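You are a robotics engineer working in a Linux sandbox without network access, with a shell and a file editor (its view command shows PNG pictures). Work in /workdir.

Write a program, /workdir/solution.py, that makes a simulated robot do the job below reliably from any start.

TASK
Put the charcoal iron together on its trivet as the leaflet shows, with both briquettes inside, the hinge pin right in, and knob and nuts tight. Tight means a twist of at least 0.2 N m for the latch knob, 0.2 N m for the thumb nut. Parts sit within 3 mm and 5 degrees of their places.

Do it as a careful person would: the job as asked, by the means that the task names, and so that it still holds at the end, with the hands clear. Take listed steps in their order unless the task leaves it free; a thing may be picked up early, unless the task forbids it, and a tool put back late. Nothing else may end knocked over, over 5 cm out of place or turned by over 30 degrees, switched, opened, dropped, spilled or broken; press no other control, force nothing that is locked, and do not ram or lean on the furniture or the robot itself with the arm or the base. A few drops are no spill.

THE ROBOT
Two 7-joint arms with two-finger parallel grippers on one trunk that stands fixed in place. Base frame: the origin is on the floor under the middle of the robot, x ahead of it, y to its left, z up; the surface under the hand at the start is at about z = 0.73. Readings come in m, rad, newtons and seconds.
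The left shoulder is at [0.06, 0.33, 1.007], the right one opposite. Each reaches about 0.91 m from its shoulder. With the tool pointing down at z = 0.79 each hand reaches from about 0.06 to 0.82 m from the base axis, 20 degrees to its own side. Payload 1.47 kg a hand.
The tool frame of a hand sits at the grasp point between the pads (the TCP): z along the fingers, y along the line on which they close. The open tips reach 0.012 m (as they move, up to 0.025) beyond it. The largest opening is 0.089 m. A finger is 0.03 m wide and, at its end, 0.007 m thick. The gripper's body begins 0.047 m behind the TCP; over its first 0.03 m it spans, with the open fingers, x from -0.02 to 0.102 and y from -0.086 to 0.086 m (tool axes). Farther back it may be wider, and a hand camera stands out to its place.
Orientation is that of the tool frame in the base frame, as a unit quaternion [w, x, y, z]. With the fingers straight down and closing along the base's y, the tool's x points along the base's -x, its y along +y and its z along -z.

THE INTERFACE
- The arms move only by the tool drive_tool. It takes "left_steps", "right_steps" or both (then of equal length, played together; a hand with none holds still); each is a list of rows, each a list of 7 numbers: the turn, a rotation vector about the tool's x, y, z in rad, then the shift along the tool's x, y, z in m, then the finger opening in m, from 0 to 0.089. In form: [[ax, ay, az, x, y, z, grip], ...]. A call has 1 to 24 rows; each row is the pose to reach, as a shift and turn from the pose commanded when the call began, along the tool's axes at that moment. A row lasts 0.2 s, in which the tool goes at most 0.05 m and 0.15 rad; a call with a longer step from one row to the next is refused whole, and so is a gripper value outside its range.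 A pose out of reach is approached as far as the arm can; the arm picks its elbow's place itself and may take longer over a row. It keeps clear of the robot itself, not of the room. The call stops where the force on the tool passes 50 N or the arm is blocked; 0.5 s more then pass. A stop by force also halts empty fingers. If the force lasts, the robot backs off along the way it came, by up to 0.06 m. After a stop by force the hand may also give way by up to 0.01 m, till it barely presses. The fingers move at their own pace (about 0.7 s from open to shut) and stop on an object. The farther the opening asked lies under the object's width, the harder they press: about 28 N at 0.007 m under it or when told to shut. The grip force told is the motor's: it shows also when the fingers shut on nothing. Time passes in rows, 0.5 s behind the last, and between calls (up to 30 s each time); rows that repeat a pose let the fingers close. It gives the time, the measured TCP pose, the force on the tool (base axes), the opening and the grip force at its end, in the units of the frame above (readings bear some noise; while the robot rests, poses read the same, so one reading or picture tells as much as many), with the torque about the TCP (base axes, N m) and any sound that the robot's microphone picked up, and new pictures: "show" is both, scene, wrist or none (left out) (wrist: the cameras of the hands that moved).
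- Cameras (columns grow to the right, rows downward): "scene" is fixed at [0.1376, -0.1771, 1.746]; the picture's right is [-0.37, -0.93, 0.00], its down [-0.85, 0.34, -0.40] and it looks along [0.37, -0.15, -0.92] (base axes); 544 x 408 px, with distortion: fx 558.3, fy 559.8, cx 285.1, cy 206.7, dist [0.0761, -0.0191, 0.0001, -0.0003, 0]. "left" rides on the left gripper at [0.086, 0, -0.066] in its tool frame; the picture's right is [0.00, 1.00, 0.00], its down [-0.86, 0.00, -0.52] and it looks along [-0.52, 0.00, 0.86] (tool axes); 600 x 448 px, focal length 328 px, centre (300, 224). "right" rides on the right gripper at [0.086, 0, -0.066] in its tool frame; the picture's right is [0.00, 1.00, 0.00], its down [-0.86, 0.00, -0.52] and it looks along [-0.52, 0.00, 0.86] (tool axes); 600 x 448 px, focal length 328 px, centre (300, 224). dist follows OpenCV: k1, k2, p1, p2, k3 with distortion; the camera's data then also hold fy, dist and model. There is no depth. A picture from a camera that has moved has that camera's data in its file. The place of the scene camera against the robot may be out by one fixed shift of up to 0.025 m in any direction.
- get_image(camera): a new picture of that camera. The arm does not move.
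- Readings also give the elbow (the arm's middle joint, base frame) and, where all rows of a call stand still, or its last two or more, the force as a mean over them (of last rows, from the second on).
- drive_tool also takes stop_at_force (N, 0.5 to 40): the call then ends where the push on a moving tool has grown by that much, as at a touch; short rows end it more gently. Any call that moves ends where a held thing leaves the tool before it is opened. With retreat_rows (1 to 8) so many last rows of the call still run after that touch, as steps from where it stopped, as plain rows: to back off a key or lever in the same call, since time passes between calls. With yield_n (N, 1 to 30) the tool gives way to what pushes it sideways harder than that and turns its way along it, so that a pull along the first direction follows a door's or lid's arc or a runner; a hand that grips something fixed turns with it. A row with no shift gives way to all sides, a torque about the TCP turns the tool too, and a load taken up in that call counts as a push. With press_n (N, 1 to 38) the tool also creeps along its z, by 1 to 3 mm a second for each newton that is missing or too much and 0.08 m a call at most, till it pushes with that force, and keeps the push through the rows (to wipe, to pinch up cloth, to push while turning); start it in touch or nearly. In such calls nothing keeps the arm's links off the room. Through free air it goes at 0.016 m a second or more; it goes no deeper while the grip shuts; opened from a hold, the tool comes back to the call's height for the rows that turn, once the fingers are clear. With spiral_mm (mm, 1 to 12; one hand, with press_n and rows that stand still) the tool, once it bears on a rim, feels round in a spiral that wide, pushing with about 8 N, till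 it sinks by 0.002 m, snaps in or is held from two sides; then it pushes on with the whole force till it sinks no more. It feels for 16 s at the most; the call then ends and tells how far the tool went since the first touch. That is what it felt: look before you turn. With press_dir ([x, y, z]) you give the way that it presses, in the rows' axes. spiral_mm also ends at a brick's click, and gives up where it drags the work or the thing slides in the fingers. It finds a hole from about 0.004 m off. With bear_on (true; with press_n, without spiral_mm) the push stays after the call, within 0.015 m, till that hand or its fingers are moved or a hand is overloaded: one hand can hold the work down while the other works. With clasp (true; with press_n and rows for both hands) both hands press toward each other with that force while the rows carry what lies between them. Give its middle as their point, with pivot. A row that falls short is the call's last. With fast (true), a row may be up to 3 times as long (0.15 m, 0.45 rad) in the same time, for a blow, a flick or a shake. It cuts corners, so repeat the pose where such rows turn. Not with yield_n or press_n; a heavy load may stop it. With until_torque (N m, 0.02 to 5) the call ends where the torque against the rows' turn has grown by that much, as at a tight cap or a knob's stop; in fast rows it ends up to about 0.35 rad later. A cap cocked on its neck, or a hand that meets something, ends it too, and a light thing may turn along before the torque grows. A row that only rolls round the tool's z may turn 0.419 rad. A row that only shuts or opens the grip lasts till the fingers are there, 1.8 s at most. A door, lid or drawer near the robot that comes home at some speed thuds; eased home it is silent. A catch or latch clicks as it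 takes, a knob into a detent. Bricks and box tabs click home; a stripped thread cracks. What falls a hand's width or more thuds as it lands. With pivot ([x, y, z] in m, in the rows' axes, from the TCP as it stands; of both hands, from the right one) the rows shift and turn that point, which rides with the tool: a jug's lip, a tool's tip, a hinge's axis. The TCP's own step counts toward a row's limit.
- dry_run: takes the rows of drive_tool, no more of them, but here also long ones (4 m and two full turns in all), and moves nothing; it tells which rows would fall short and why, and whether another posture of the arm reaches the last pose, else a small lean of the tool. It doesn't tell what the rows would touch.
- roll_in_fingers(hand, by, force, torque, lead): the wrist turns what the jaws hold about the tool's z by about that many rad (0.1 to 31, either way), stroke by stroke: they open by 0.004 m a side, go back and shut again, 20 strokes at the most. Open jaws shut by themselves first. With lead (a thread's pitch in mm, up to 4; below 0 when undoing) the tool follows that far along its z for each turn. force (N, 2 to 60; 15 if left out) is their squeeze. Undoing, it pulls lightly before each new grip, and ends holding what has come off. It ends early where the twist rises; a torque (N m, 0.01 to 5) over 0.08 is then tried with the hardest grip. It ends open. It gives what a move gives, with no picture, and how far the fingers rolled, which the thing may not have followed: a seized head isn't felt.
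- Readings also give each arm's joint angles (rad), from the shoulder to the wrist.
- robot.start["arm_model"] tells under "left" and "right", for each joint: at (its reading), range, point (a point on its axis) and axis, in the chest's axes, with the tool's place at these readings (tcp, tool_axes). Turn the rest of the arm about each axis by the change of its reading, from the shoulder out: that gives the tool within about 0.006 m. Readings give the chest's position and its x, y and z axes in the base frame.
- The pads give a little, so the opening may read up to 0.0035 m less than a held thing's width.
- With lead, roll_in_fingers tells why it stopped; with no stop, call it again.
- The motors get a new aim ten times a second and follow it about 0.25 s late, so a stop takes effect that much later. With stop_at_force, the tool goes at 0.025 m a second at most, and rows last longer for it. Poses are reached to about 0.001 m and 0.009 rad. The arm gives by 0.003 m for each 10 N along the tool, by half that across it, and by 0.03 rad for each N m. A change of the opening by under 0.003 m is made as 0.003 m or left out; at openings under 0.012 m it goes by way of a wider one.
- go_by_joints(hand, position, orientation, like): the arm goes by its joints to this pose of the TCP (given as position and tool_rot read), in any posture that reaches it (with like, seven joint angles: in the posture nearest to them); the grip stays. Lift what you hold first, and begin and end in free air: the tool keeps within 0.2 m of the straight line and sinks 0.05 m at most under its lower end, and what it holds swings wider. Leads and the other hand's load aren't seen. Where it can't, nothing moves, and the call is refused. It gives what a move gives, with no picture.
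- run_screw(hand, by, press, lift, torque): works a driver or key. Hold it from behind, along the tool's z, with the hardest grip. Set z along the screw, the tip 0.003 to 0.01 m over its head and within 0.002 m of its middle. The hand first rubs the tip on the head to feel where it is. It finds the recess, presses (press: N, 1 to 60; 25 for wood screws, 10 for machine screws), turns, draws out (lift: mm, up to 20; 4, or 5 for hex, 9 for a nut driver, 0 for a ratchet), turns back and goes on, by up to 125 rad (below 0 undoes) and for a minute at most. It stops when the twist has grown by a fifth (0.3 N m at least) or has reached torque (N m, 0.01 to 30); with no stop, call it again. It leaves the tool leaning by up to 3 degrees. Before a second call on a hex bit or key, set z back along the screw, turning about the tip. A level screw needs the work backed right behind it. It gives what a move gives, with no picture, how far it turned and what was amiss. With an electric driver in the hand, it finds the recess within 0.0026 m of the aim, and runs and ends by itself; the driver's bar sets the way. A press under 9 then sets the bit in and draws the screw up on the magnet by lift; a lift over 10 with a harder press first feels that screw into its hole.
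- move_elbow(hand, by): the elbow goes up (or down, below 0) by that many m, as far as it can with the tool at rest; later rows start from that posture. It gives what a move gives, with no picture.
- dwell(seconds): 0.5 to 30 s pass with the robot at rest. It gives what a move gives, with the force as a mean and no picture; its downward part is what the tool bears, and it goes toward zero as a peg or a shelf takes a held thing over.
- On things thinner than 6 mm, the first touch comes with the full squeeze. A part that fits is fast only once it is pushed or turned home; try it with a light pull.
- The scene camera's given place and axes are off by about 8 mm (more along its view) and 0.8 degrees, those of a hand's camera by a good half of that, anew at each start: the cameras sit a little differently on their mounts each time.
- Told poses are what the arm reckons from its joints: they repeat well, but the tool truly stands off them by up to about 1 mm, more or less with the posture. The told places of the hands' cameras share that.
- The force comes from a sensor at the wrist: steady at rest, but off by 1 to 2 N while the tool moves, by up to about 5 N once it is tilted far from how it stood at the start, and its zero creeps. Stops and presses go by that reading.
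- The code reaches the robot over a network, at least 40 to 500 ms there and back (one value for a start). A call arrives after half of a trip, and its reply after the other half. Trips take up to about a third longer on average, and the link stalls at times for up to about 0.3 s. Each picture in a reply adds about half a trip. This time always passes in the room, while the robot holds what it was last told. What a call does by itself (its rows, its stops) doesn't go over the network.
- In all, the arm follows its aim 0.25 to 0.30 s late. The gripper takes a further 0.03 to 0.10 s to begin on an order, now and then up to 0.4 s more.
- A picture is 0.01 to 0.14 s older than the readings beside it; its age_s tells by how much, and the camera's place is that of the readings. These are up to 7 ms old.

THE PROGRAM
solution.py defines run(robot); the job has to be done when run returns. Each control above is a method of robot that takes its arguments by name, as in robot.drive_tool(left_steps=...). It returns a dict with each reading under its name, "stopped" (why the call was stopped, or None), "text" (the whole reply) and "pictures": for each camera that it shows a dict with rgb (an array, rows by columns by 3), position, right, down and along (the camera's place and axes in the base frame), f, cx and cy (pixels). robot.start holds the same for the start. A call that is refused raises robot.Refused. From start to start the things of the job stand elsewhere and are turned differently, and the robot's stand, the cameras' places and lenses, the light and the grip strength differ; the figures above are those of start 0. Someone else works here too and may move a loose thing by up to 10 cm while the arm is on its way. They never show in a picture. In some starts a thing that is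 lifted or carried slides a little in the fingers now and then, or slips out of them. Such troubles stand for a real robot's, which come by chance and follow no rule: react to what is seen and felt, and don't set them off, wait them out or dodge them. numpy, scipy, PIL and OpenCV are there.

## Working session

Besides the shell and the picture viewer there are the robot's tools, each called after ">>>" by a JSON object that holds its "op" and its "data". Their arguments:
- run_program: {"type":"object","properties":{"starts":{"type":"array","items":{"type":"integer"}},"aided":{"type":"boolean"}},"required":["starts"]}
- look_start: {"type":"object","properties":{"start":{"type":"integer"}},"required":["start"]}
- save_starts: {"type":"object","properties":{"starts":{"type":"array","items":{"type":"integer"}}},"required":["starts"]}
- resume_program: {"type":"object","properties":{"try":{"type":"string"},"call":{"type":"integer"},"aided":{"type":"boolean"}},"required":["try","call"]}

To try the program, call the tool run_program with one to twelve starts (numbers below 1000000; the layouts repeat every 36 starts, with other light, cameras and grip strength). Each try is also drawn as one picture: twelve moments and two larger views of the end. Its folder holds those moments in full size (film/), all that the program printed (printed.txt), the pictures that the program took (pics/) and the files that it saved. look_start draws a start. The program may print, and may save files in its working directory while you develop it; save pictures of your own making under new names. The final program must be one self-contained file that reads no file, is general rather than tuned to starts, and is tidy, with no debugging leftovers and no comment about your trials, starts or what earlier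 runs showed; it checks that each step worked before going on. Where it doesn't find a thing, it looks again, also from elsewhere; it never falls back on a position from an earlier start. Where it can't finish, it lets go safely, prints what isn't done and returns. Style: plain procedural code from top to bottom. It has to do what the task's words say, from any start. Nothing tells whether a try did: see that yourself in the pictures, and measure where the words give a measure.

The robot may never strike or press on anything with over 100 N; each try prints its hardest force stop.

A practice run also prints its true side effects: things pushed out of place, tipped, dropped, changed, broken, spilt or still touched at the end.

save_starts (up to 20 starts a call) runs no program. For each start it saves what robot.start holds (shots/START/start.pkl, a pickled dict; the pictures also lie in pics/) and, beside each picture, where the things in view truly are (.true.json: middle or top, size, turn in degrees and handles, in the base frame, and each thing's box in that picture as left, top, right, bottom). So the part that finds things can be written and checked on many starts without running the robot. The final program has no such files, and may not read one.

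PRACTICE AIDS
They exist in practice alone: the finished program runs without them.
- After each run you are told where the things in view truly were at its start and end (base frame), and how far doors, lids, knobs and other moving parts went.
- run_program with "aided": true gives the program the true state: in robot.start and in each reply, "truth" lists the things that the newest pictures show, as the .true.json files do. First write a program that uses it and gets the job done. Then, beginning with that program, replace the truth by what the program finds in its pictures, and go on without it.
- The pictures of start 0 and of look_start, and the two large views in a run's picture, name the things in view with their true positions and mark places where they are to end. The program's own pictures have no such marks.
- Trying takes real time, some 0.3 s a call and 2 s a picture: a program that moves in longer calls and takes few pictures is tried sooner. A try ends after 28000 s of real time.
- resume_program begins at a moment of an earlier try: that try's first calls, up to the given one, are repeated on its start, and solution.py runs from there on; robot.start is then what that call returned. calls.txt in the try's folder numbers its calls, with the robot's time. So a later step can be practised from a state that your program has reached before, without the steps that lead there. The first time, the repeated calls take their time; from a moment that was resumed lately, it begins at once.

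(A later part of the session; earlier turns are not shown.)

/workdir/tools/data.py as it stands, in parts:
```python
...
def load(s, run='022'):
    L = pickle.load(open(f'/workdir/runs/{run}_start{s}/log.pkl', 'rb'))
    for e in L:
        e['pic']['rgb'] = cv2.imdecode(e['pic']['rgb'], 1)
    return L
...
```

```bash
cd /workdir && awk '$1>=373 && $1<=406' runs/038_start42/moves.txt | cut -c1-260; grep -n -i "go_by_joints" runs/038_start42/calls.txt | head -3 | cut -c1-400; grep -h RESTORED runs/03[3-8]*/trace.txt | head; python3 - <<'E'
import pickle
d=pickle.load(open('/workdir/shots/0/start.pkl','rb'))
import numpy as np
m=d['arm_model']['right']
for k in m: print(k, np.round(m[k],3).tolist() if k!='range' else np.round(np.degrees(m[k])).tolist())
E
```

```text
373 692.0 fetch/set_down/shift/move 2 [476.8 -94.3 762.3] y330.1 t29.6 F [ 0.1 -0.3  0.3] T [0.09, -0.02, -0.02] w26.5 28.1 el123/273 j-22,46,48,108,-11,59,-121 
374 693.4 fetch/set_down/let_go/set_grip 3 [476.9 -94.3 762.3] y330.1 t29.7 F [-0.1 -0.4  0.3] T [0.09, -0.02, -0.03] w39.5 0.1 el123/274 j-22,46,48,107,-11,59,-121 
375 695.0 fetch/set_down/let_go/back_off/move 5 [ 495.7 -105.   802. ] y330.1 t29.7 F [-0.1 -0.3  0. ] T [0.08, -0.02, -0.03] w39.5 0.0 el116/272 j-23,44,49,103,-10,66,-122 
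376 696.9 fetch/approach/travel/mind_elbow 0 [ 496.4 -105.   802.5] y330.1 t29.7 F [ 0.1 -0.2  0.3] T [0.06, 0.0, -0.01] w39.5 0.0 el57/329 j-6,35,28,103,7,66,-134 
377 699.5 fetch/approach/travel 10 [467.2 -71.  851.4] y275.2 t37.3 F [-0.2 -0.1  0.8] T [-0.02, -0.04, 0.01] w39.5 0.0 el20/332 j-12,11,34,132,50,40,-114 
378 701.2 fetch/approach/travel 5 [448.5 -50.3 851. ] y240.3 t42.4 F [-0.3  0.   0.5] T [-0.04, 0.0, 0.0] w39.5 0.2 el-0/354 j-6,5,43,141,105,14,-125 
379 704.7 fetch/approach/travel 5 [430.9 -29.5 850.6] y205.6 t47.1 F [-0.3  0.   0.2] T [-0.03, 0.01, 0.0] w39.5 0.0 el-161/494 j127,34,-76,138,151,9,-109 
380 706.2 fetch/approach/travel 5 [413.6  -8.  850.7] y171.2 t52.3 F [0.3 0.1 0.6] T [-0.05, 0.05, -0.05] w39.5 0.0 el-163/563 j117,51,-58,114,156,-28,-76 
381 707.4 fetch/approach/travel 3 [401.7   5.3 849.6] y150.7 t55.2 F [-0.1 -0.2  0.3] T [-0.02, -0.01, 0.0] w39.5 0.1 el-105/592 j100,56,-42,92,155,-54,-63 
382 708.2 fetch/approach/take_view 1 [402.    5.1 849.5] y150.7 t55.2 F [ 0.  -0.1  0.3] T [-0.03, 0.0, -0.02] w39.5 0.1 el-105/592 j100,56,-42,92,155,-54,-63 
383 709.7 fetch/approach/travel 4 [417.6 -31.  856.5] y150.7 t53.9 F [-0.2 -0.2  0. ] T [-0.03, -0.06, -0.01] w39.5 0.0 el-74/587 j86,54,-32,86,151,-65,-80 
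384 712.5 fetch/approach/travel/feel/move 11 [417.7 -31.  809.5] y150.6 t53.9 F [ 0.2 -0.2  0.3] T [-0.01, 0.0, -0.02] w39.5 0.1 el-75/598 j85,60,-30,85,151,-62,-76 
385 713.3 fetch/approach/take_view 1 [417.7 -31.  809.7] y150.6 t53.9 F [ 0.1 -0.3  0.4] T [0.01, 0.0, -0.01] w39.5 0.0 el-75/598 j85,60,-30,85,151,-62,-76 
386 715.4 fetch/approach/travel 5 [423.7  10.3 855.9] y150.8 t54.5 F [ 0.  -0.1  0.3] T [0.0, -0.03, -0.02] w39.5 0.2 el-55/598 j82,61,-28,70,151,-72,-83 
387 716.1 fetch/approach/travel 1 [424.8  23.8 856.2] y151.2 t55.0 F [ 0.2 -0.3  0.1] T [-0.02, -0.03, -0.01] w39.5 0.0 el-49/601 j81,64,-27,66,151,-74,-83 
388 716.9 fetch/approach/take_view 1 [424.7  24.  856.3] y151.2 t55.0 F [0.  0.  0.2] T [-0.03, -0.03, -0.03] w39.5 0.1 el-48/601 j81,63,-27,66,151,-74,-83 
389 718.6 fetch/approach/travel 5 [418.6 -29.5 856.6] y150.5 t55.0 F [-0.2 -0.1  0.4] T [-0.01, -0.03, -0.01] w39.5 0.1 el-74/589 j86,55,-32,85,151,-65,-80 
390 721.2 fetch/approach/travel/feel/move 10 [419.5 -29.4 814.1] y150.5 t54.6 F [ 0.2 -0.4  0.2] T [0.01, -0.01, -0.01] w39.5 0.1 el-77/600 j86,61,-31,83,153,-63,-78 
391 722.0 fetch/approach/take_view 1 [419.5 -29.5 814.2] y150.4 t54.6 F [ 0.1 -0.3  0.2] T [0.0, -0.01, -0.01] w39.5 0.1 el-77/600 j86,61,-31,83,153,-63,-78 
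392 724.9 fetch/approach/feel/move 11 [448.4 -57.8 785.4] y150.5 t54.6 F [0.1 0.  0.2] T [-0.03, -0.02, -0.03] w39.5 0.0 el-86/601 j83,63,-31,86,151,-57,-76 
393 725.7 fetch/approach/take_view 1 [448.3 -57.5 785.6] y150.4 t54.6 F [0.  0.1 0.3] T [-0.04, -0.02, -0.04] w39.5 0.1 el-86/601 j83,63,-31,86,151,-57,-76 
394 726.8 fetch/approach/move 2 [452.9 -61.5 780.6] y150.6 t55.8 F [ 0.  -0.4 -0.3] T [-0.02, -0.07, 0.01] w39.5 0.1 el-89/603 j83,64,-32,86,150,-56,-75 
395 729.9 fetch/approach/feel/move 12 [470.9 -79.5 763.3] y150.4 t55.7 F [ 0.3 -0.5  0.8] T [-0.02, -0.05, -0.03] w39.5 0.0 el-97/604 j82,67,-33,87,151,-52,-76 stopped in row 12 (right hand): the force on the tool changed by as much as was asked; the commanded
396 730.9 fetch/approach/feel/move 2 [471.9 -78.9 763.2] y150.5 t55.6 F [-1.1  0.1  2.8] T [0.02, -0.04, 0.01] w39.5 0.1 el-97/604 j81,67,-33,86,151,-52,-76 
397 732.4 fetch/pick_up/pick_up/set_grip 3 [472.9 -79.6 762. ] y150.5 t55.6 F [ 0.  -0.2  0.2] T [-0.02, -0.04, 0.0] w26.5 27.9 el-97/604 j81,67,-33,86,151,-52,-76 
398 734.2 fetch/pick_up/pick_up/feel/move 6 [471.9 -80.5 782.5] y150.5 t55.6 F [-0.1 -0.2 -0.6] T [-0.03, -0.06, -0.01] w26.5 27.8 el-96/599 j82,63,-34,88,150,-53,-76 
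399 735.0 fetch/take_view 1 [471.9 -80.5 782.3] y150.5 t55.6 F [-0.1 -0.1 -0.6] T [-0.03, -0.05, -0.02] w26.5 28.0 el-96/600 j82,63,-34,88,150,-53,-76 
400 738.5 fetch/set_down/travel 5 [469.6 -83.3 860.8] y152.4 t40.6 F [ 0.1 -0.1 -0.5] T [0.0, -0.03, -0.02] w26.5 27.7 el-64/544 j72,44,-28,90,155,-57,-92 
401 740.2 fetch/set_down/travel 5 [464.9 -94.4 860.5] y153.0 t5.5 F [ 0.2 -0.4 -0.4] T [0.09, 0.01, -0.02] w26.5 27.5 el9/437 j28,39,7,80,171,-65,-115 
402 742.5 fetch/set_down/travel/restore_posture/shift/move 8 [ 463.5  -94.7 1050.4] y152.9 t5.2 F [ 0.  -0.2 -0.5] T [0.06, -0.03, -0.01] w26.5 27.7 el3/438 j30,37,3,52,175,-94,-120 
403 743.6 fetch/set_down/travel/restore_posture/shift/move 3 [ 420.3 -130.2 1059. ] y152.9 t5.2 F [ 0.1  0.  -0.5] T [0.03, -0.01, -0.01] w26.5 28.1 el10/396 j23,21,12,75,173,-88,-118 
405 744.5 fetch/take_view 1 [ 420.6 -129.9 1059. ] y152.9 t5.2 F [ 0.   0.  -0.5] T [0.03, -0.02, -0.01] w26.5 28.5 el11/396 j23,22,12,75,173,-88,-118 
406 750.1 fetch/set_down/travel 15 [ 461.9 -100.2  851.9] y149.8 t20.8 F [ 0.2 -0.1 -0.3] T [0.06, 0.0, -0.01] w26.5 28.2 el66/355 j-1,54,43,73,164,-74,-113 
429:429 806.3 s go_by_joints
520:520 999.0 s go_by_joints
 435   806 RESTORED [ 27.6 -13.1   1.3 115.4   0.2  77.8  28.9]
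 532   999 RESTORED [ 28.1 -13.1   0.7 115.5   0.3  77.6  28.9]
 626  1284 RESTORED [ 24.8 -13.    3.8 115.4   0.8  77.7  28.6]
at [-0.905, -0.916, 0.345, 2.583, 0.273, 1.45, 2.417]
range [[-175.0, 175.0], [-116.0, 118.0], [-175.0, 175.0], [-3.0, 181.0], [-175.0, 175.0], [-95.0, 178.0], [-175.0, 175.0]]
point [[0.06, -0.33, 0.0], [0.06, -0.33, 0.0], [-0.084, -0.147, 0.178], [-0.051, -0.16, 0.218], [0.224, -0.375, 0.25], [0.224, -0.375, 0.25], [0.281, -0.426, 0.153]]
axis [[0.0, 0.0, 1.0], [0.787, 0.617, 0.0], [-0.49, 0.624, 0.609], [0.613, 0.743, -0.268], [0.744, -0.657, -0.121], [0.662, 0.749, -0.0], [-0.0, -0.0, -1.0]]Traceback (most recent call last):
  File "<stdin>", line 5, in <module>
    return _wrapfunc(a, 'round', decimals=decimals, out=out)
    return _wrapit(obj, method, *args, **kwds)
    result = getattr(arr, method)(*args, **kwds)
numpy._core._exceptions._UFuncOutputCastingError: Cannot cast ufunc 'multiply' output from dtype('float64') to dtype('bool') with casting rule 'same_kind'
```

```bash
cd /workdir && awk '($1>=428 && $1<=440) || ($1>=526)' runs/038_start42/moves.txt | cut -c1-240; sed -n '/ 435 /,$p' runs/038_start42/trace.txt | grep -v ASTRAY | cut -c1-170 | head -30; grep -l RESTORED runs/03*/trace.txt
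```

```text
428 789.9 fetch/set_down/travel/restore_posture/shift/move 4 [ 437.5 -119.1 1032.8] y149.8 t23.5 F [-0.1 -0.1 -0.1] T [0.05, -0.05, -0.01] w26.5 28.3 el41/357 j-1,40,41,63,176,-95,-115 
430 790.7 fetch/take_view 1 [ 437.5 -118.7 1033.1] y149.8 t23.4 F [-0.1 -0.2 -0.5] T [0.07, -0.03, -0.02] w26.5 28.5 el42/357 j-1,40,41,63,176,-95,-115 
431 795.3 fetch/set_down/travel 12 [ 456.5 -104.   852. ] y150.1 t23.5 F [-0.1 -0.2  0.1] T [0.07, -0.04, -0.01] w0.0 22.4 el79/338 j-6,57,51,74,160,-76,-111 heard: thud|stopped in row 11 (right hand): the held thing left the tool; the comm
432 798.7 fetch/next_to_move/search/scan/look_from/travel 11 [ 349.9 -175.5  967.7] y179.9 t12.9 F [-0.4  0.   0. ] T [0.04, -0.07, -0.01] w88.9 0.1 el132/239 j-58,31,115,128,137,-66,-103 
433 800.2 fetch/next_to_move/search/scan/look_from/travel/restore_posture/shift/move 5 [ 350.1 -176.1 1060.4] y179.8 t12.4 F [ 0.  -0.1  0.2] T [0.03, -0.02, -0.01] w88.9 0.1 el133/236 j-58,32,121,114,141,-80,-109 
434 801.6 fetch/next_to_move/search/scan/look_from/travel/restore_posture/shift/move 4 [ 419.8 -129.8 1059.3] y179.8 t12.3 F [-0.2 -0.4  0.1] T [0.08, -0.05, -0.01] w88.9 0.0 el108/298 j-29,31,92,95,138,-82,-113 
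435 806.3 fetch/next_to_move/search/scan/look_from/travel/restore_posture 0 [ 419.6 -130.5 1060. ] y179.9 t0.2 F [-0.4  0.   0.1] T [0.03, -0.07, -0.01] w88.9 0.1 el-2/319 j28,-13,1,115,0,78,29 
436 808.3 fetch/next_to_move/search/scan/look_from/travel 7 [ 350.8 -174.5  968. ] y180.0 t12.6 F [0.1 0.2 0.3] T [0.0, 0.01, -0.02] w88.9 0.0 el-19/268 j27,-37,5,153,-4,54,33 
437 809.1 fetch/next_to_move/search/scan/look_from/take_view 1 [ 351.  -175.   967.9] y180.0 t12.5 F [ 0.  -0.2  0.2] T [0.05, -0.01, -0.01] w88.9 0.0 el-19/268 j27,-37,4,153,-4,54,33 
438 810.9 fetch/next_to_move/search/scan/look_from/travel 6 [ 451.8 -175.2  967.7] y180.0 t30.9 F [-0.5  0.4  0.2] T [-0.03, -0.06, -0.03] w59.5 0.0 el-31/312 j15,-26,10,153,-19,26,40 
439 811.7 fetch/next_to_move/search/scan/look_from/take_view 1 [ 451.8 -175.   967.6] y180.1 t31.0 F [-0.1 -0.1  0.2] T [0.01, -0.02, -0.01] w59.5 0.0 el-31/312 j15,-26,10,153,-19,26,40 
440 813.3 fetch/next_to_move/search/scan/look_from/travel 5 [451.2 -94.9 967.4] y179.9 t31.0 F [ 0.2 -0.2  0.4] T [0.01, 0.02, 0.01] w29.6 0.1 el-39/334 j14,-18,22,144,-23,29,54 
526 986.8 withdraw/set_down/travel/restore_posture/shift/move 3 [ 385.3 -107.6 1034.3] y210.2 t15.7 F [-0.2 -0.5 -0.9] T [0.11, -0.04, -0.03] w26.5 28.1 el16/414 j25,28,15,74,175,-95,-171 
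528 990.2 withdraw/set_down/travel 14 [ 384.2 -106.4  906.5] y210.3 t16.3 F [ 0.1 -0.4 -0.1] T [0.1, 0.01, -0.03] w0.0 19.9 el61/388 j8,37,40,89,161,-78,-159 heard: thud|stopped in row 8 (right hand): the held thing left the tool; the comma
529 992.2 withdraw/travel 7 [ 383.9 -106.9 1008.3] y210.3 t16.1 F [-0.2 -0.4  0. ] T [0.09, -0.04, -0.03] w0.0 20.0 el64/378 j4,36,51,79,159,-93,-156 
530 993.1 withdraw/travel/restore_posture/shift/move 3 [ 384.6 -106.3 1030.9] y210.3 t16.2 F [ 0.1 -0.2 -0.4] T [0.07, 0.0, -0.04] w0.0 19.9 el28/405 j18,30,26,74,171,-95,-167 
531 993.9 withdraw/travel/restore_posture/shift/move 3 [ 389.  -111.5 1033.9] y210.3 t15.7 F [-0.1 -0.4 -0.2] T [0.1, -0.02, -0.03] w0.0 20.2 el15/412 j24,28,14,73,176,-95,-173 
532 999.0 withdraw/travel/restore_posture 0 [ 420.4 -130.5 1059.5] y179.8 t0.3 F [-0.1 -0.3  0.2] T [0.1, -0.03, -0.01] w0.0 19.9 el-0/318 j28,-13,1,116,0,78,29 
533 1001.0 withdraw/travel 7 [ 383.6 -106.4 1007.1] y210.8 t16.2 F [-0.1 -0.3 -0.3] T [0.09, -0.04, -0.02] w0.0 20.4 el-1/348 j32,-3,2,111,1,87,3 
534 1001.8 <lambda>/take_view 1 [ 383.7 -106.8 1007.1] y210.6 t16.2 F [ 0.  -0.4  0. ] T [0.1, -0.03, -0.03] w0.0 19.9 el-1/348 j32,-3,2,111,1,87,3 
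 435   806 RESTORED [ 27.6 -13.1   1.3 115.4   0.2  77.8  28.9]
 447   822 search -> knob [ 552.3 -157.3  749.1] y163.5 t127.3 s0.56 err [-0.5 -0.3 -2.3] dy19.5 truetilt 123 lacking: 
 447   822 plan_grip -> knob tool [ 562.7 -172.3  762.2] y319.8 t57.5 w40 hold [-1.3 -0.  22.5] lean 75.0 side 0.0
 449   841 ELBOW now 52
 454   847 sight -> [ 551.5 -153.4  743.1] y161.9 t123.8 s0.52 err [-0.8  3.1 -7.5] dy17.9 truetilt 123
 457   852 sight -> [ 551.4 -155.2  745.2] y162.9 t124.0 s0.68 err [-1.   1.4 -5.5] dy18.9 truetilt 123
 457   852 plan_grip -> knob tool [ 560.3 -157.8  760.6] y157.5 t34.3 w40 hold [ 1.  -0.  17.9] lean -90.0 side -0.0
 462   864 sight -> [ 551.4 -157.5  748.3] y165.4 t123.8 s0.46 err [-0.9 -0.9 -2.3] dy21.4 truetilt 123
 465   868 sight -> [ 551.4 -157.6  748.3] y164.6 t123.0 s0.57 err [-0.8 -1.  -2.1] dy20.6 truetilt 123
 467   872 sight -> [ 551.4 -157.7  748.5] y164.7 t122.4 s0.64 err [-0.7 -1.2 -1.9] dy20.7 truetilt 123
 471   879 pick_up -> w26.5 hold [ 1.  -0.  18.4] lean -90.0 side 0.0
 472   880 measure_hold -> [ 1.   0.  18.6] lean -89.9 side 0.1 s0.46 err [-0.1 -0.7 -0.7] dy20.8 truetilt 123
 472   880 set_down start
 477   898 feel -> 8.9 F [ 0.  -0.1  0.2]
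 478   898 let_go F [ 0.1 -0.1 -0.4] T -0.01
 480   901 plan_grip -> knob tool [459.8 -85.2 756.7] y149.9 t55.0 w40 hold [-0.3  0.  30.1] lean 35.0 side 0.0
 483   910 sight -> [484.2 -98.2 738.2] y-141.1 t86.5 s0.55 err [ 2.  -3.2 -3.9] dy8.9 truetilt 90
 486   915 sight -> [483.7 -97.4 739.7] y-139.9 t87.2 s0.56 err [ 1.4 -2.6 -2.6] dy10.1 truetilt 90
 486   915 plan_grip -> knob tool [465.6 -83.8 759. ] y150.0 t62.5 w40 hold [-6.8  0.  29. ] lean 25.0 side 0.0
 489   919 sight -> [483.4 -97.1 740.6] y-140.1 t87.1 s0.37 err [ 1.2 -2.1 -1.6] dy9.9 truetilt 90
 492   924 sight -> [483.  -96.4 742.2] y-138.7 t87.2 s0.45 err [ 0.7 -1.4  0. ] dy11.3 truetilt 90
 494   928 sight -> [483.2 -96.5 741.9] y-139.8 t87.0 s0.57 err [ 0.9 -1.6 -0.3] dy10.2 truetilt 90
 498   935 pick_up -> w26.5 hold [-6.2  0.  29.3] lean 25.0 side 0.0
 499   936 measure_hold -> [-6.5  0.2 30.1] lean 30.3 side -0.2 s0.44 err [ 1.5 -2.4 -2.6] dy-15.3 truetilt 90
 499   936 set_down start
 504   944 set_down SETBACK it found no way there; nothing moved
 505   945 measure_hold -> [-7.1  0.  30.6] lean 30.3 side -0.1 s0.38 err [-1.5  0.2 -4. ] dy-9.2 truetilt 36
 505   945 set_down start
 509   953 set_down SETBACK it found no way there; nothing moved
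 510   954 measure_hold -> [-7.2 -0.  30.6] lean 30.6 side -0.2 s0.50 err [-2.2 -1.7 -2.6] dy-5.3 truetilt 14
runs/038_start42/trace.txt
runs/038_start43/trace.txt
```

```bash
cd /workdir && sed -n '/==== 9/,$p' runs/038_start43/trace.txt | grep -v -e ASTRAY -e sight_iron | cut -c1-170 | head -90
```

```text
 754  1567 carry_out ==== 9 nut
 754  1567 plan_grip -> nut tool [ 534.  -567.6  764.2] y171.0 t0.0 w40 hold [ 0.   0.  27.9] lean 0.0 side -0.0
 756  1574 sight -> [ 533.2 -567.7  734.3] y6.4 t3.1 s1.49 err [-1.2  0.3 -3.7] dy0.4 truetilt 0
 758  1578 sight -> [ 533.5 -567.7  735.9] y6.6 t0.0 s1.18 err [-0.5  0.3 -2.1] dy-0.4 truetilt 0
 760  1582 sight -> [ 533.4 -567.7  736.3] y6.3 t0.0 s0.98 err [-0.6  0.3 -1.7] dy0.3 truetilt 0
 764  1590 pick_up -> w26.5 hold [-0.4  0.  28.1] lean 0.0 side 0.0
 765  1591 measure_hold -> [-0.8  0.1 28.4] lean 0.6 side 0.0 s1.15 err [-0.5  0.2 -1.6] dy-0.5 truetilt 0
 765  1591 DROP nut [ 532.7 -567.7  801. ] y6.4 t0.7
 767  1595 search for nut
 776  1612 ELBOW now 58
 780  1618 search -> nut [ 527.4 -617.9  750.3] y159.6 t176.8 s0.91 err [ 0.8  0.3 -1.6] dy-0.4 truetilt 180 lacking: 
 780  1618 plan_grip -> nut tool [ 537.5 -609.3  765.4] y39.6 t51.9 w40 hold [-3.6 -0.  19.7] lean 125.0 side -0.0
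 785  1643 sight -> [ 525.6 -619.   748.7] y159.7 t174.9 s0.85 err [-1.  -1.5 -3.3] dy-0.3 truetilt 180
 788  1649 sight -> [ 525.2 -620.1  746.9] y160.1 t176.1 s0.88 err [-1.4 -2.3 -5.1] dy0.1 truetilt 180
 788  1649 plan_grip -> NONE
 788  1649 plan_shove -> NONE
 788  1649 search for nut
 795  1663 ELBOW now 65
 805  1680 search -> nut [ 527.4 -617.9  736.3] y0.3 t0.0 s0.93 err [ 0.4  0.1 -1.7] dy0.3 truetilt 180 lacking: 
 805  1680 plan_grip -> nut tool [ 566.1 -514.5  766.4] y154.0 t0.0 w40 hold [ 0.  -0.  29.9] lean 0.0 side -0.0
 807  1686 sight -> [ 565.6 -514.3  736.3] y-11.3 t0.0 s1.16 err [-0.4  0.7 -1.7] dy-0.3 truetilt 0
 810  1691 sight -> [ 565.5 -514.4  736.1] y-11.5 t0.0 s1.39 err [-0.5  0.6 -1.9] dy0.5 truetilt 0
 812  1695 sight -> [ 565.4 -514.4  735.9] y-11.8 t0.0 s1.07 err [-0.6  0.6 -2.1] dy0.2 truetilt 0
 816  1704 pick_up -> w26.5 hold [ 0.1  0.  29.8] lean 0.0 side 0.0
 817  1705 measure_hold -> [-0.4 -0.1 30. ] lean 0.9 side -0.0 s0.91 err [-0.2  0.1 -1.7] dy0.3 truetilt 0
 817  1705 DROP nut [ 573.2 -474.1  883.5] y4.9 t0.6
 819  1709 search for nut
 833  1731 search -> nut [ 528.7 -236.2  741.4] y-5.6 t92.3 s0.97 err [ -5.2 382.5  -3.9] dy0.4 truetilt 180 lacking: 
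 833  1731 plan_grip -> NONE
 833  1731 plan_grip -> nut tool [ 525.7 -617.5  766.7] y189.3 t4.8 w40 hold [ 0.  -0.  33.9] lean 0.0 side 0.0
 835  1748 sight -> [ 525.8 -619.2  728.7] y-6.2 t0.0 s0.97 err [-1.2 -1.2 -9.3] dy-0.2 truetilt 180
 837  1751 sight -> [ 527.2 -618.3  731.7] y-6.6 t3.5 s1.19 err [-0.3 -0.4 -6.3] dy0.4 truetilt 180
 839  1755 sight -> [ 527.2 -618.3  731.7] y-6.6 t3.4 s1.09 err [-0.2 -0.3 -6.3] dy0.4 truetilt 180
 843  1764 pick_up -> w26.0 hold [-0.9 -0.  34.3] lean 0.0 side 0.0
 844  1765 measure_hold -> [-0.8  0.1 34.1] lean -0.5 side 0.0 s0.73 err [-0.5 -0.4 -6.3] dy-0.4 truetilt 180
 850  1776 measure_hold -> [-0.6 -0.  33.9] lean -0.6 side 0.0 s0.81 err [-0.2 -0.1 -6.4] dy-0.4 truetilt 177
 853  1781 measure_hold -> [-0.6 -0.  33.9] lean -0.5 side 0.0 s0.86 err [-0.1 -0.1 -6.2] dy-0.3 truetilt 177
 855  1788 work_in -> short 0.0 calls 2 moved [ 0.2  0.3 -7.6]
 947  1983 let_go F [-0.9  0.9  2.1] T 0.0
 949  1986 plan_grip -> nut tool [ 560.5 -280.7  932.1] y269.7 t0.0 w40 hold [ 0.   0.  27.9] lean 0.0 side 0.0
 951  1991 sight -> [ 560.2 -280.1  902.3] y-90.0 t3.1 s1.02 err [-0.9  1.2 -3.7] dy0.0 truetilt 180
 953  1994 sight -> [ 560.8 -281.2  900.3] y-90.0 t3.9 s0.84 err [-0.3  0.3 -5.8] dy0.0 truetilt 180
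 953  1994 plan_grip -> nut tool [ 560.2 -279.   934. ] y270.1 t3.9 w40 hold [ 0.   0.  33.9] lean 0.0 side 0.0
 955  1998 sight -> [ 560.7 -281.3  900. ] y-90.0 t3.8 s1.08 err [-0.3  0.1 -6. ] dy0.0 truetilt 180
 957  2001 sight -> [ 560.8 -281.2  900.1] y-90.1 t3.8 s0.92 err [-0.3  0.2 -5.9] dy-0.1 truetilt 180
 959  2005 sight -> [ 560.8 -281.1  900.2] y-90.0 t3.4 s0.78 err [-0.2  0.3 -5.8] dy-0.0 truetilt 180
 963  2014 pick_up -> w26.0 hold [ 0.  0. 34.] lean 0.0 side 0.0
 964  2015 measure_hold -> [ 0.  -0.  34.2] lean 0.3 side -0.0 s0.66 err [-0.3  0.1 -5.4] dy-0.0 truetilt 180
 968  2021 measure_hold -> [-2.5  0.3 36.5] lean -1.1 side 0.0 s0.78 err [-0.7 -1.9 -8.4] dy-0.3 truetilt 177
 971  2026 measure_hold -> [-2.5  0.3 36.6] lean -1.0 side 0.0 s0.73 err [-0.9 -1.5 -8. ] dy0.1 truetilt 175
 973  2032 work_in -> short 0.0 calls 2 moved [-0.3 -0.1 -6.5]
 975  2036 feel -> 4.5 F [-0.4  0.7  0.5]
1066  2229 let_go F [-0.8  0.6 -0.3] T 0.0
1068  2232 plan_grip -> nut tool [ 560.4 -280.5  932.2] y269.9 t0.0 w40 hold [ 0.   0.  27.9] lean 0.0 side 0.0
1070  2237 sight -> [ 559.1 -278.7  903.5] y-90.3 t2.2 s0.91 err [-1.   1.5 -2.5] dy-0.3 truetilt 180
1072  2240 sight -> [ 559.6 -279.9  901.2] y-89.9 t3.3 s0.87 err [-0.5  0.5 -4.8] dy0.1 truetilt 180
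1072  2240 plan_grip -> nut tool [ 559.2 -278.2  933. ] y270.2 t3.3 w40 hold [ 0.   0.  31.9] lean 0.0 side 0.0
1074  2244 sight -> [ 559.9 -280.5  900.3] y-89.4 t3.5 s1.05 err [-0.2 -0.1 -5.7] dy-0.4 truetilt 180
1076  2246 sight -> [ 560.  -280.4  900.3] y-89.4 t3.7 s0.89 err [-0.2  0.  -5.7] dy-0.4 truetilt 180
1078  2251 sight -> [ 560.  -280.5  900. ] y-89.6 t3.6 s0.77 err [-0.2 -0.1 -6. ] dy0.4 truetilt 180
1082  2259 pick_up -> w26.0 hold [ 0.1  0.  31.8] lean 0.0 side 0.0
1083  2260 measure_hold -> [ 0.1 -0.  32.1] lean 0.3 side 0.0 s0.67 err [-0.  -0.4 -6.1] dy-0.4 truetilt 180
1087  2267 measure_hold -> [ 0.2  0.  32.1] lean 0.3 side 0.0 s0.64 err [ 0.1 -0.2 -5.8] dy-0.0 truetilt 176
1090  2271 measure_hold -> [ 0.3  0.  32. ] lean 0.3 side 0.0 s0.65 err [-0.  -0.3 -5.6] dy-0.0 truetilt 176
1092  2277 work_in -> short 0.0 calls 2 moved [ 0.1 -0.3 -6.7]
1184  2473 let_go F [-0.4  1.2 -0.1] T 0.0
1186  2476 plan_grip -> nut tool [ 559.9 -280.2  932.6] y270.1 t0.0 w40 hold [ 0.   0.  27.9] lean 0.0 side 0.0
1188  2481 sight -> [ 560.3 -280.2  901. ] y-89.8 t1.0 s1.13 err [ 0.4 -0.1 -5. ] dy0.2 truetilt 180
1190  2484 sight -> [ 560.3 -280.4  901. ] y-90.3 t2.0 s0.81 err [ 0.3 -0.2 -5. ] dy-0.3 truetilt 180
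1192  2488 sight -> [ 560.2 -280.8  900.4] y-90.1 t2.6 s0.65 err [ 0.2 -0.4 -5.6] dy-0.1 truetilt 180
1196  2497 pick_up -> w28.0 hold [-0.1  0.  27.9] lean 0.0 side 0.0
1197  2498 measure_hold -> [ 0.5 -0.3 28. ] lean 4.2 side 0.0 s0.64 err [-0.6 -0.5 -5.8] dy-0.0 truetilt 180
1197  2498 set_down start
1201  2512 feel -> 5.7 F [-0.9  0.8  0.3]
1202  2513 let_go F [-0.6  1.  -1. ] T 0.01
1204  2517 plan_grip -> nut tool [ 570.  -153.2  756.4] y195.0 t0.0 w40 hold [ 0.   0.  27.9] lean 0.0 side 0.0
1206  2522 sight -> [ 569.6 -153.4  723.9] y-119.9 t3.8 s1.11 err [ -1.2   1.  -10.1] dy0.1 truetilt 175
1209  2526 sight -> [ 568.8 -154.2  722.1] y-120.0 t3.7 s0.97 err [ -2.    0.2 -11.9] dy0.0 truetilt 175
1209  2526 plan_grip -> nut tool [ 570.  -152.3  755.9] y240.0 t3.7 w40 hold [ 0.   0.  33.9] lean 0.0 side 0.0
1211  2530 sight -> [ 569.8 -153.9  723.9] y-120.3 t3.6 s0.92 err [ -1.    0.6 -10.1] dy-0.3 truetilt 175
1214  2535 sight -> [ 569.9 -153.8  724.1] y-120.0 t3.2 s0.83 err [-0.9  0.6 -9.9] dy0.0 truetilt 175
1216  2539 sight -> [ 570.  -153.7  724.3] y-120.0 t3.1 s0.72 err [-0.8  0.6 -9.7] dy-0.0 truetilt 175
1220  2548 pick_up -> w26.5 hold [-0.2  0.  33.7] lean 0.0 side 0.0
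1221  2549 measure_hold -> [ 1.6 -0.  32.6] lean 5.5 side -0.0 s0.97 err [ 0.3  0.2 -4.9] dy-0.3 truetilt 180
1221  2549 set_down start
1225  2561 feel -> 2.8 F [-0.9  0.7  0.2]
1226  2563 let_go F [-0.6  1.  -0.1] T 0.0
1228  2566 plan_grip -> nut tool [ 570.  -153.2  756.4] y195.0 t0.0 w40 hold [ 0.   0.  27.9] lean 0.0 side 0.0
1230  2572 sight -> [ 570.8 -153.2  724.5] y-120.2 t1.1 s1.15 err [-0.3 -0.  -5.5] dy-0.2 truetilt 179
1233  2576 sight -> [ 570.4 -153.4  723.9] y-120.0 t0.9 s1.25 err [-0.6 -0.3 -6.1] dy0.0 truetilt 179
```

```bash
cd /workdir && sed -n '/==== 9/,$p' runs/038_start4/trace.txt | grep -v -e ASTRAY -e sight_iron -e ELBOW -e 'search for' | cut -c1-150 | head -80
```

```text
 633  1127 carry_out ==== 9 nut
 633  1127 plan_grip -> nut tool [ 452.7 -376.7  762.3] y191.8 t0.0 w40 hold [ 0.  -0.  33.9] lean 0.0 side -0.0
 637  1135 sight -> [ 451.9 -376.2  728.5] y-17.8 t0.0 s1.42 err [-0.1 -0.2 -1.5] dy0.2 truetilt 0
 639  1139 sight -> [ 451.8 -376.3  728.4] y-18.2 t0.0 s1.30 err [-0.2 -0.3 -1.6] dy-0.2 truetilt 0
 641  1143 sight -> [ 451.9 -376.1  728.5] y-18.3 t0.0 s0.94 err [-0.1 -0.1 -1.5] dy-0.3 truetilt 0
 645  1151 pick_up -> w26.0 hold [ 0.2  0.  33.9] lean 0.0 side 0.0
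 646  1152 measure_hold -> [ 0.4  0.1 34.3] lean 1.1 side 0.0 s0.97 err [-0.1 -0.4 -1.4] dy-0.3 truetilt 1
 647  1154 STOPPED stopped in row 4 (right hand): the held thing left the tool; the commanded pose is now the measured one screw_on/find_hole/hover/tr
 661  1174 search -> nut [ 456.1 -337.3  724. ] y2.0 t2.7 s0.58 err [ 0.4 -0.2 -6. ] dy-0.0 truetilt 180 lacking: 
 661  1174 plan_grip -> nut tool [ 448.2 -342.8  756.3] y32.0 t2.7 w40 hold [-11.    0.   31.9] lean 0.0 side 0.0
 665  1187 sight -> [ 456.2 -336.6  727.2] y1.5 t5.3 s1.12 err [-0.4  0.2 -2.8] dy0.5 truetilt 180
 668  1190 sight -> [ 457.3 -337.1  725.6] y2.0 t5.8 s0.71 err [ 0.6  0.  -4.5] dy-0.0 truetilt 180
 668  1190 plan_grip -> nut tool [ 454.1 -336.6  757.3] y31.8 t5.8 w40 hold [ 0.   0.  31.9] lean 0.0 side 0.0
 670  1194 sight -> [ 457.3 -336.9  725.7] y1.7 t5.6 s0.94 err [ 0.6  0.1 -4.3] dy-0.3 truetilt 180
 673  1198 sight -> [ 457.4 -336.8  725.3] y1.3 t5.6 s0.87 err [ 0.8  0.1 -4.7] dy0.3 truetilt 180
 675  1202 sight -> [ 457.4 -336.8  725.2] y1.5 t5.3 s0.49 err [ 0.8  0.1 -4.9] dy0.5 truetilt 180
 679  1211 pick_up -> w26.5 hold [ 0.2  0.  32. ] lean 0.0 side 0.0
 680  1212 measure_hold -> [ 1.3  0.  31.9] lean 6.7 side -0.0 s0.72 err [-0.1 -0.4 -4.9] dy-0.5 truetilt 180
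 680  1212 set_down start
 687  1230 feel -> 3.2 F [ 0.2 -0.5 -0.5]
 688  1232 let_go F [ 0.2 -0.8 -0.6] T 0.01
 690  1234 plan_grip -> nut tool [ 624.5 -314.5  756.4] y150.0 t0.0 w40 hold [ 0.  -0.  27.9] lean 0.0 side -0.0
 693  1240 sight -> [ 624.1 -314.2  724.5] y90.3 t2.2 s1.11 err [ 0.3 -0.  -6.5] dy0.3 truetilt 179
 696  1244 sight -> [ 624.  -314.4  724.4] y90.4 t2.3 s1.03 err [ 0.2 -0.1 -6.6] dy0.4 truetilt 179
 696  1244 plan_grip -> nut tool [ 624.8 -313.3  756.2] y150.4 t2.3 w40 hold [ 0.  -0.  31.9] lean 0.0 side -0.0
 698  1247 sight -> [ 623.6 -314.2  723.8] y90.7 t2.9 s1.11 err [-0.2  0.  -7.2] dy-0.3 truetilt 179
 701  1251 sight -> [ 623.5 -314.2  723.8] y90.8 t2.8 s1.07 err [-0.2  0.  -7.2] dy-0.2 truetilt 179
 703  1255 sight -> [ 623.4 -314.3  723.8] y91.0 t3.3 s0.73 err [-0.3 -0.1 -7.2] dy-0.0 truetilt 179
 708  1264 pick_up -> w26.5 hold [-0.4  0.  32.1] lean 0.0 side 0.0
 709  1265 measure_hold -> [-0.9  0.4 32.1] lean 0.7 side 0.0 s0.57 err [-0.6  0.1 -5.5] dy0.0 truetilt 180
 716  1275 measure_hold -> [ 0.3  0.1 31.3] lean 3.0 side 0.1 s0.68 err [ 0.2 -0.1 -5.6] dy-0.3 truetilt 177
 719  1279 measure_hold -> [ 0.4  0.2 31.3] lean 3.0 side 0.1 s0.65 err [-0.2 -0.3 -5.2] dy0.3 truetilt 177
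 721  1285 work_in -> short 0.0 calls 2 moved [ 0.1  0.2 -6.5]
 813  1468 let_go F [-0.2 -0.8  0.3] T -0.01
 815  1470 plan_grip -> nut tool [ 510.6 -180.5  932.9] y269.5 t0.0 w40 hold [ 0.   0.  27.9] lean 0.0 side 0.0
 817  1475 sight -> [ 510.5 -179.8  903. ] y-91.0 t4.1 s1.14 err [ 0.2  0.6 -3. ] dy0.0 truetilt 180
 819  1478 sight -> [ 510.9 -180.4  901.5] y-91.3 t4.0 s0.98 err [ 0.6  0.  -4.5] dy-0.3 truetilt 180
 819  1478 plan_grip -> nut tool [ 509.6 -178.4  935.3] y268.8 t4.0 w40 hold [ 0.   0.  33.9] lean 0.0 side 0.0
 821  1481 sight -> [ 510.9 -180.7  900.9] y-91.2 t4.5 s0.81 err [ 0.6 -0.3 -5.1] dy-0.2 truetilt 180
 823  1484 sight -> [ 511.1 -181.   900.7] y-90.9 t4.7 s0.76 err [ 0.8 -0.5 -5.4] dy0.1 truetilt 180
 825  1488 sight -> [ 510.9 -180.7  900.9] y-91.1 t3.9 s0.82 err [ 0.7 -0.3 -5.2] dy-0.1 truetilt 180
 829  1496 pick_up -> w25.5 hold [ 0.3  0.  33.8] lean 0.0 side 0.0
 830  1496 measure_hold -> [-2.1 -0.  36.3] lean -0.8 side 0.0 s0.66 err [ 0.6 -2.7 -7.8] dy-0.1 truetilt 180
 834  1502 measure_hold -> [-2.3 -0.2 36.5] lean -0.8 side 0.0 s0.72 err [-1.8 -2.1 -8. ] dy-0.4 truetilt 175
 837  1506 measure_hold -> [-2.   0.  36.2] lean -0.8 side 0.0 s0.62 err [-1.3 -1.4 -7.4] dy-0.4 truetilt 175
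 839  1512 work_in -> short 0.0 calls 2 moved [-0.   0.3 -6.6]
 841  1516 feel -> 4.4 F [ 0.  -0.7  0.6]
 845  1524 let_go F [ 0.1 -1.4  3.1] T -0.02
 847  1526 plan_grip -> nut tool [ 510.3 -180.7  932.8] y269.5 t0.0 w40 hold [ 0.   0.  27.9] lean 0.0 side 0.0
 849  1531 sight SETBACK it isn't where it was
 863  1553 search -> nut [ 227.5 -363.2  739.9] y-87.8 t69.4 s0.49 err [-290.2   72.2   -2.6] dy0.2 truetilt 0 lacking: 
 863  1553 plan_grip -> nut tool [ 232.8 -381.9  765.2] y266.8 t27.4 w40 hold [ 6.4 -0.  31.2] lean 45.0 side 0.0
 868  1573 sight SETBACK it isn't where it was
 882  1592 search -> nut [571.6 -37.6 737.1] y74.3 t50.0 s0.62 err [  53.1  131.6 -177.4] dy0.3 truetilt 90 lacking: 
 882  1592 plan_grip -> nut tool [573.8 -20.8 763.3] y244.5 t26.5 w40 hold [-3.8 -0.  31. ] lean -25.0 side -0.0
 886  1611 sight SETBACK it isn't where it was
 898  1631 search -> nut [ 468.2 -396.8  737.4] y-1.3 t9.6 s0.42 err [-49.2  44.2  -0.7] dy-0.3 truetilt 0 lacking: 
 898  1631 plan_grip -> nut tool [ 471.  -401.3  768.8] y103.6 t9.6 w40 hold [ 0.   0.  31.9] lean 0.0 side 0.0
 903  1651 sight SETBACK it isn't where it was
 918  1672 search -> nut [496.1 -95.7 737.7] y5.0 t6.8 s0.42 err [ -24.7   68.  -174.4] dy0.0 truetilt 90 lacking: 
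 918  1672 plan_grip -> nut tool [493.2 -97.2 765.3] y275.0 t6.8 w40 hold [ 0.   0.  27.9] lean 0.0 side 0.0
 922  1689 sight SETBACK it isn't where it was
 936  1710 search -> nut [485.1 144.9 748.7] y-144.0 t172.9 s0.48 err [ -35.3  309.7 -177.3] dy0.0 truetilt 90 lacking: 
 936  1710 plan_grip -> nut tool [474.2 138.9 761.8] y201.1 t54.8 w40 hold [-3.6 -0.  17.7] lean 125.0 side 0.0
 939  1738 sight -> [485.7 145.2 748.1] y-143.5 t171.1 s0.27 err [ -33.3  309.3 -177.8] dy0.5 truetilt 90
 943  1745 sight -> [484.5 145.3 750.7] y-143.7 t168.1 s0.25 err [ -34.1  309.2 -175.2] dy0.3 truetilt 90
 943  1745 plan_grip -> nut tool [496.  134.3 762. ] y141.3 t35.9 w40 hold [-6.4  0.  18.5] lean -135.0 side 0.0
 949  1759 sight -> [483.7 145.5 752.1] y-144.8 t166.7 s0.27 err [ -35.1  308.5 -173.7] dy0.2 truetilt 90
 952  1763 sight SETBACK it isn't where it was
 964  1782 search -> nut [485.1 145.2 747.4] y-171.0 t176.1 s0.56 err [ -35.2  309.6 -178.6] dy0.0 truetilt 90 lacking: 
 964  1782 plan_grip -> nut tool [ 518.1 -442.3  764.4] y162.9 t0.0 w40 hold [ 0.   0.  27.9] lean 0.0 side -0.0
 969  1803 sight -> [ 517.3 -442.2  736.4] y-1.8 t0.0 s1.31 err [-0.7 -0.2 -1.6] dy0.2 truetilt 0
 971  1806 sight -> [ 517.6 -442.   736.6] y-2.1 t0.0 s1.34 err [-0.4 -0.  -1.4] dy-0.1 truetilt 0
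 973  1809 sight -> [ 517.6 -442.   736.5] y-1.7 t0.0 s1.06 err [-0.4  0.  -1.5] dy0.3 truetilt 0
 977  1817 pick_up -> w26.5 hold [-0.7  0.  27.8] lean 0.0 side 0.0
 978  1818 measure_hold -> [-0.5  0.1 28.1] lean 0.6 side -0.0 s1.03 err [ 0.1 -0.  -2.3] dy0.2 truetilt 0
 984  1828 measure_hold -> [-0.4  0.1 28. ] lean 0.9 side 0.0 s0.92 err [ 0.  -0.1 -2.2] dy-0.2 truetilt 1
 987  1832 measure_hold -> [-0.4  0.1 28. ] lean 0.7 side 0.0 s0.88 err [ 0.3 -0.7 -1.8] dy-0.2 truetilt 1
1049  1915 work_in -> short 0.0 calls 62 moved [-1.1 -1.3 -7.4]
1051  1920 feel -> 4.3 F [ 0.1 -0.1  0.5]
```

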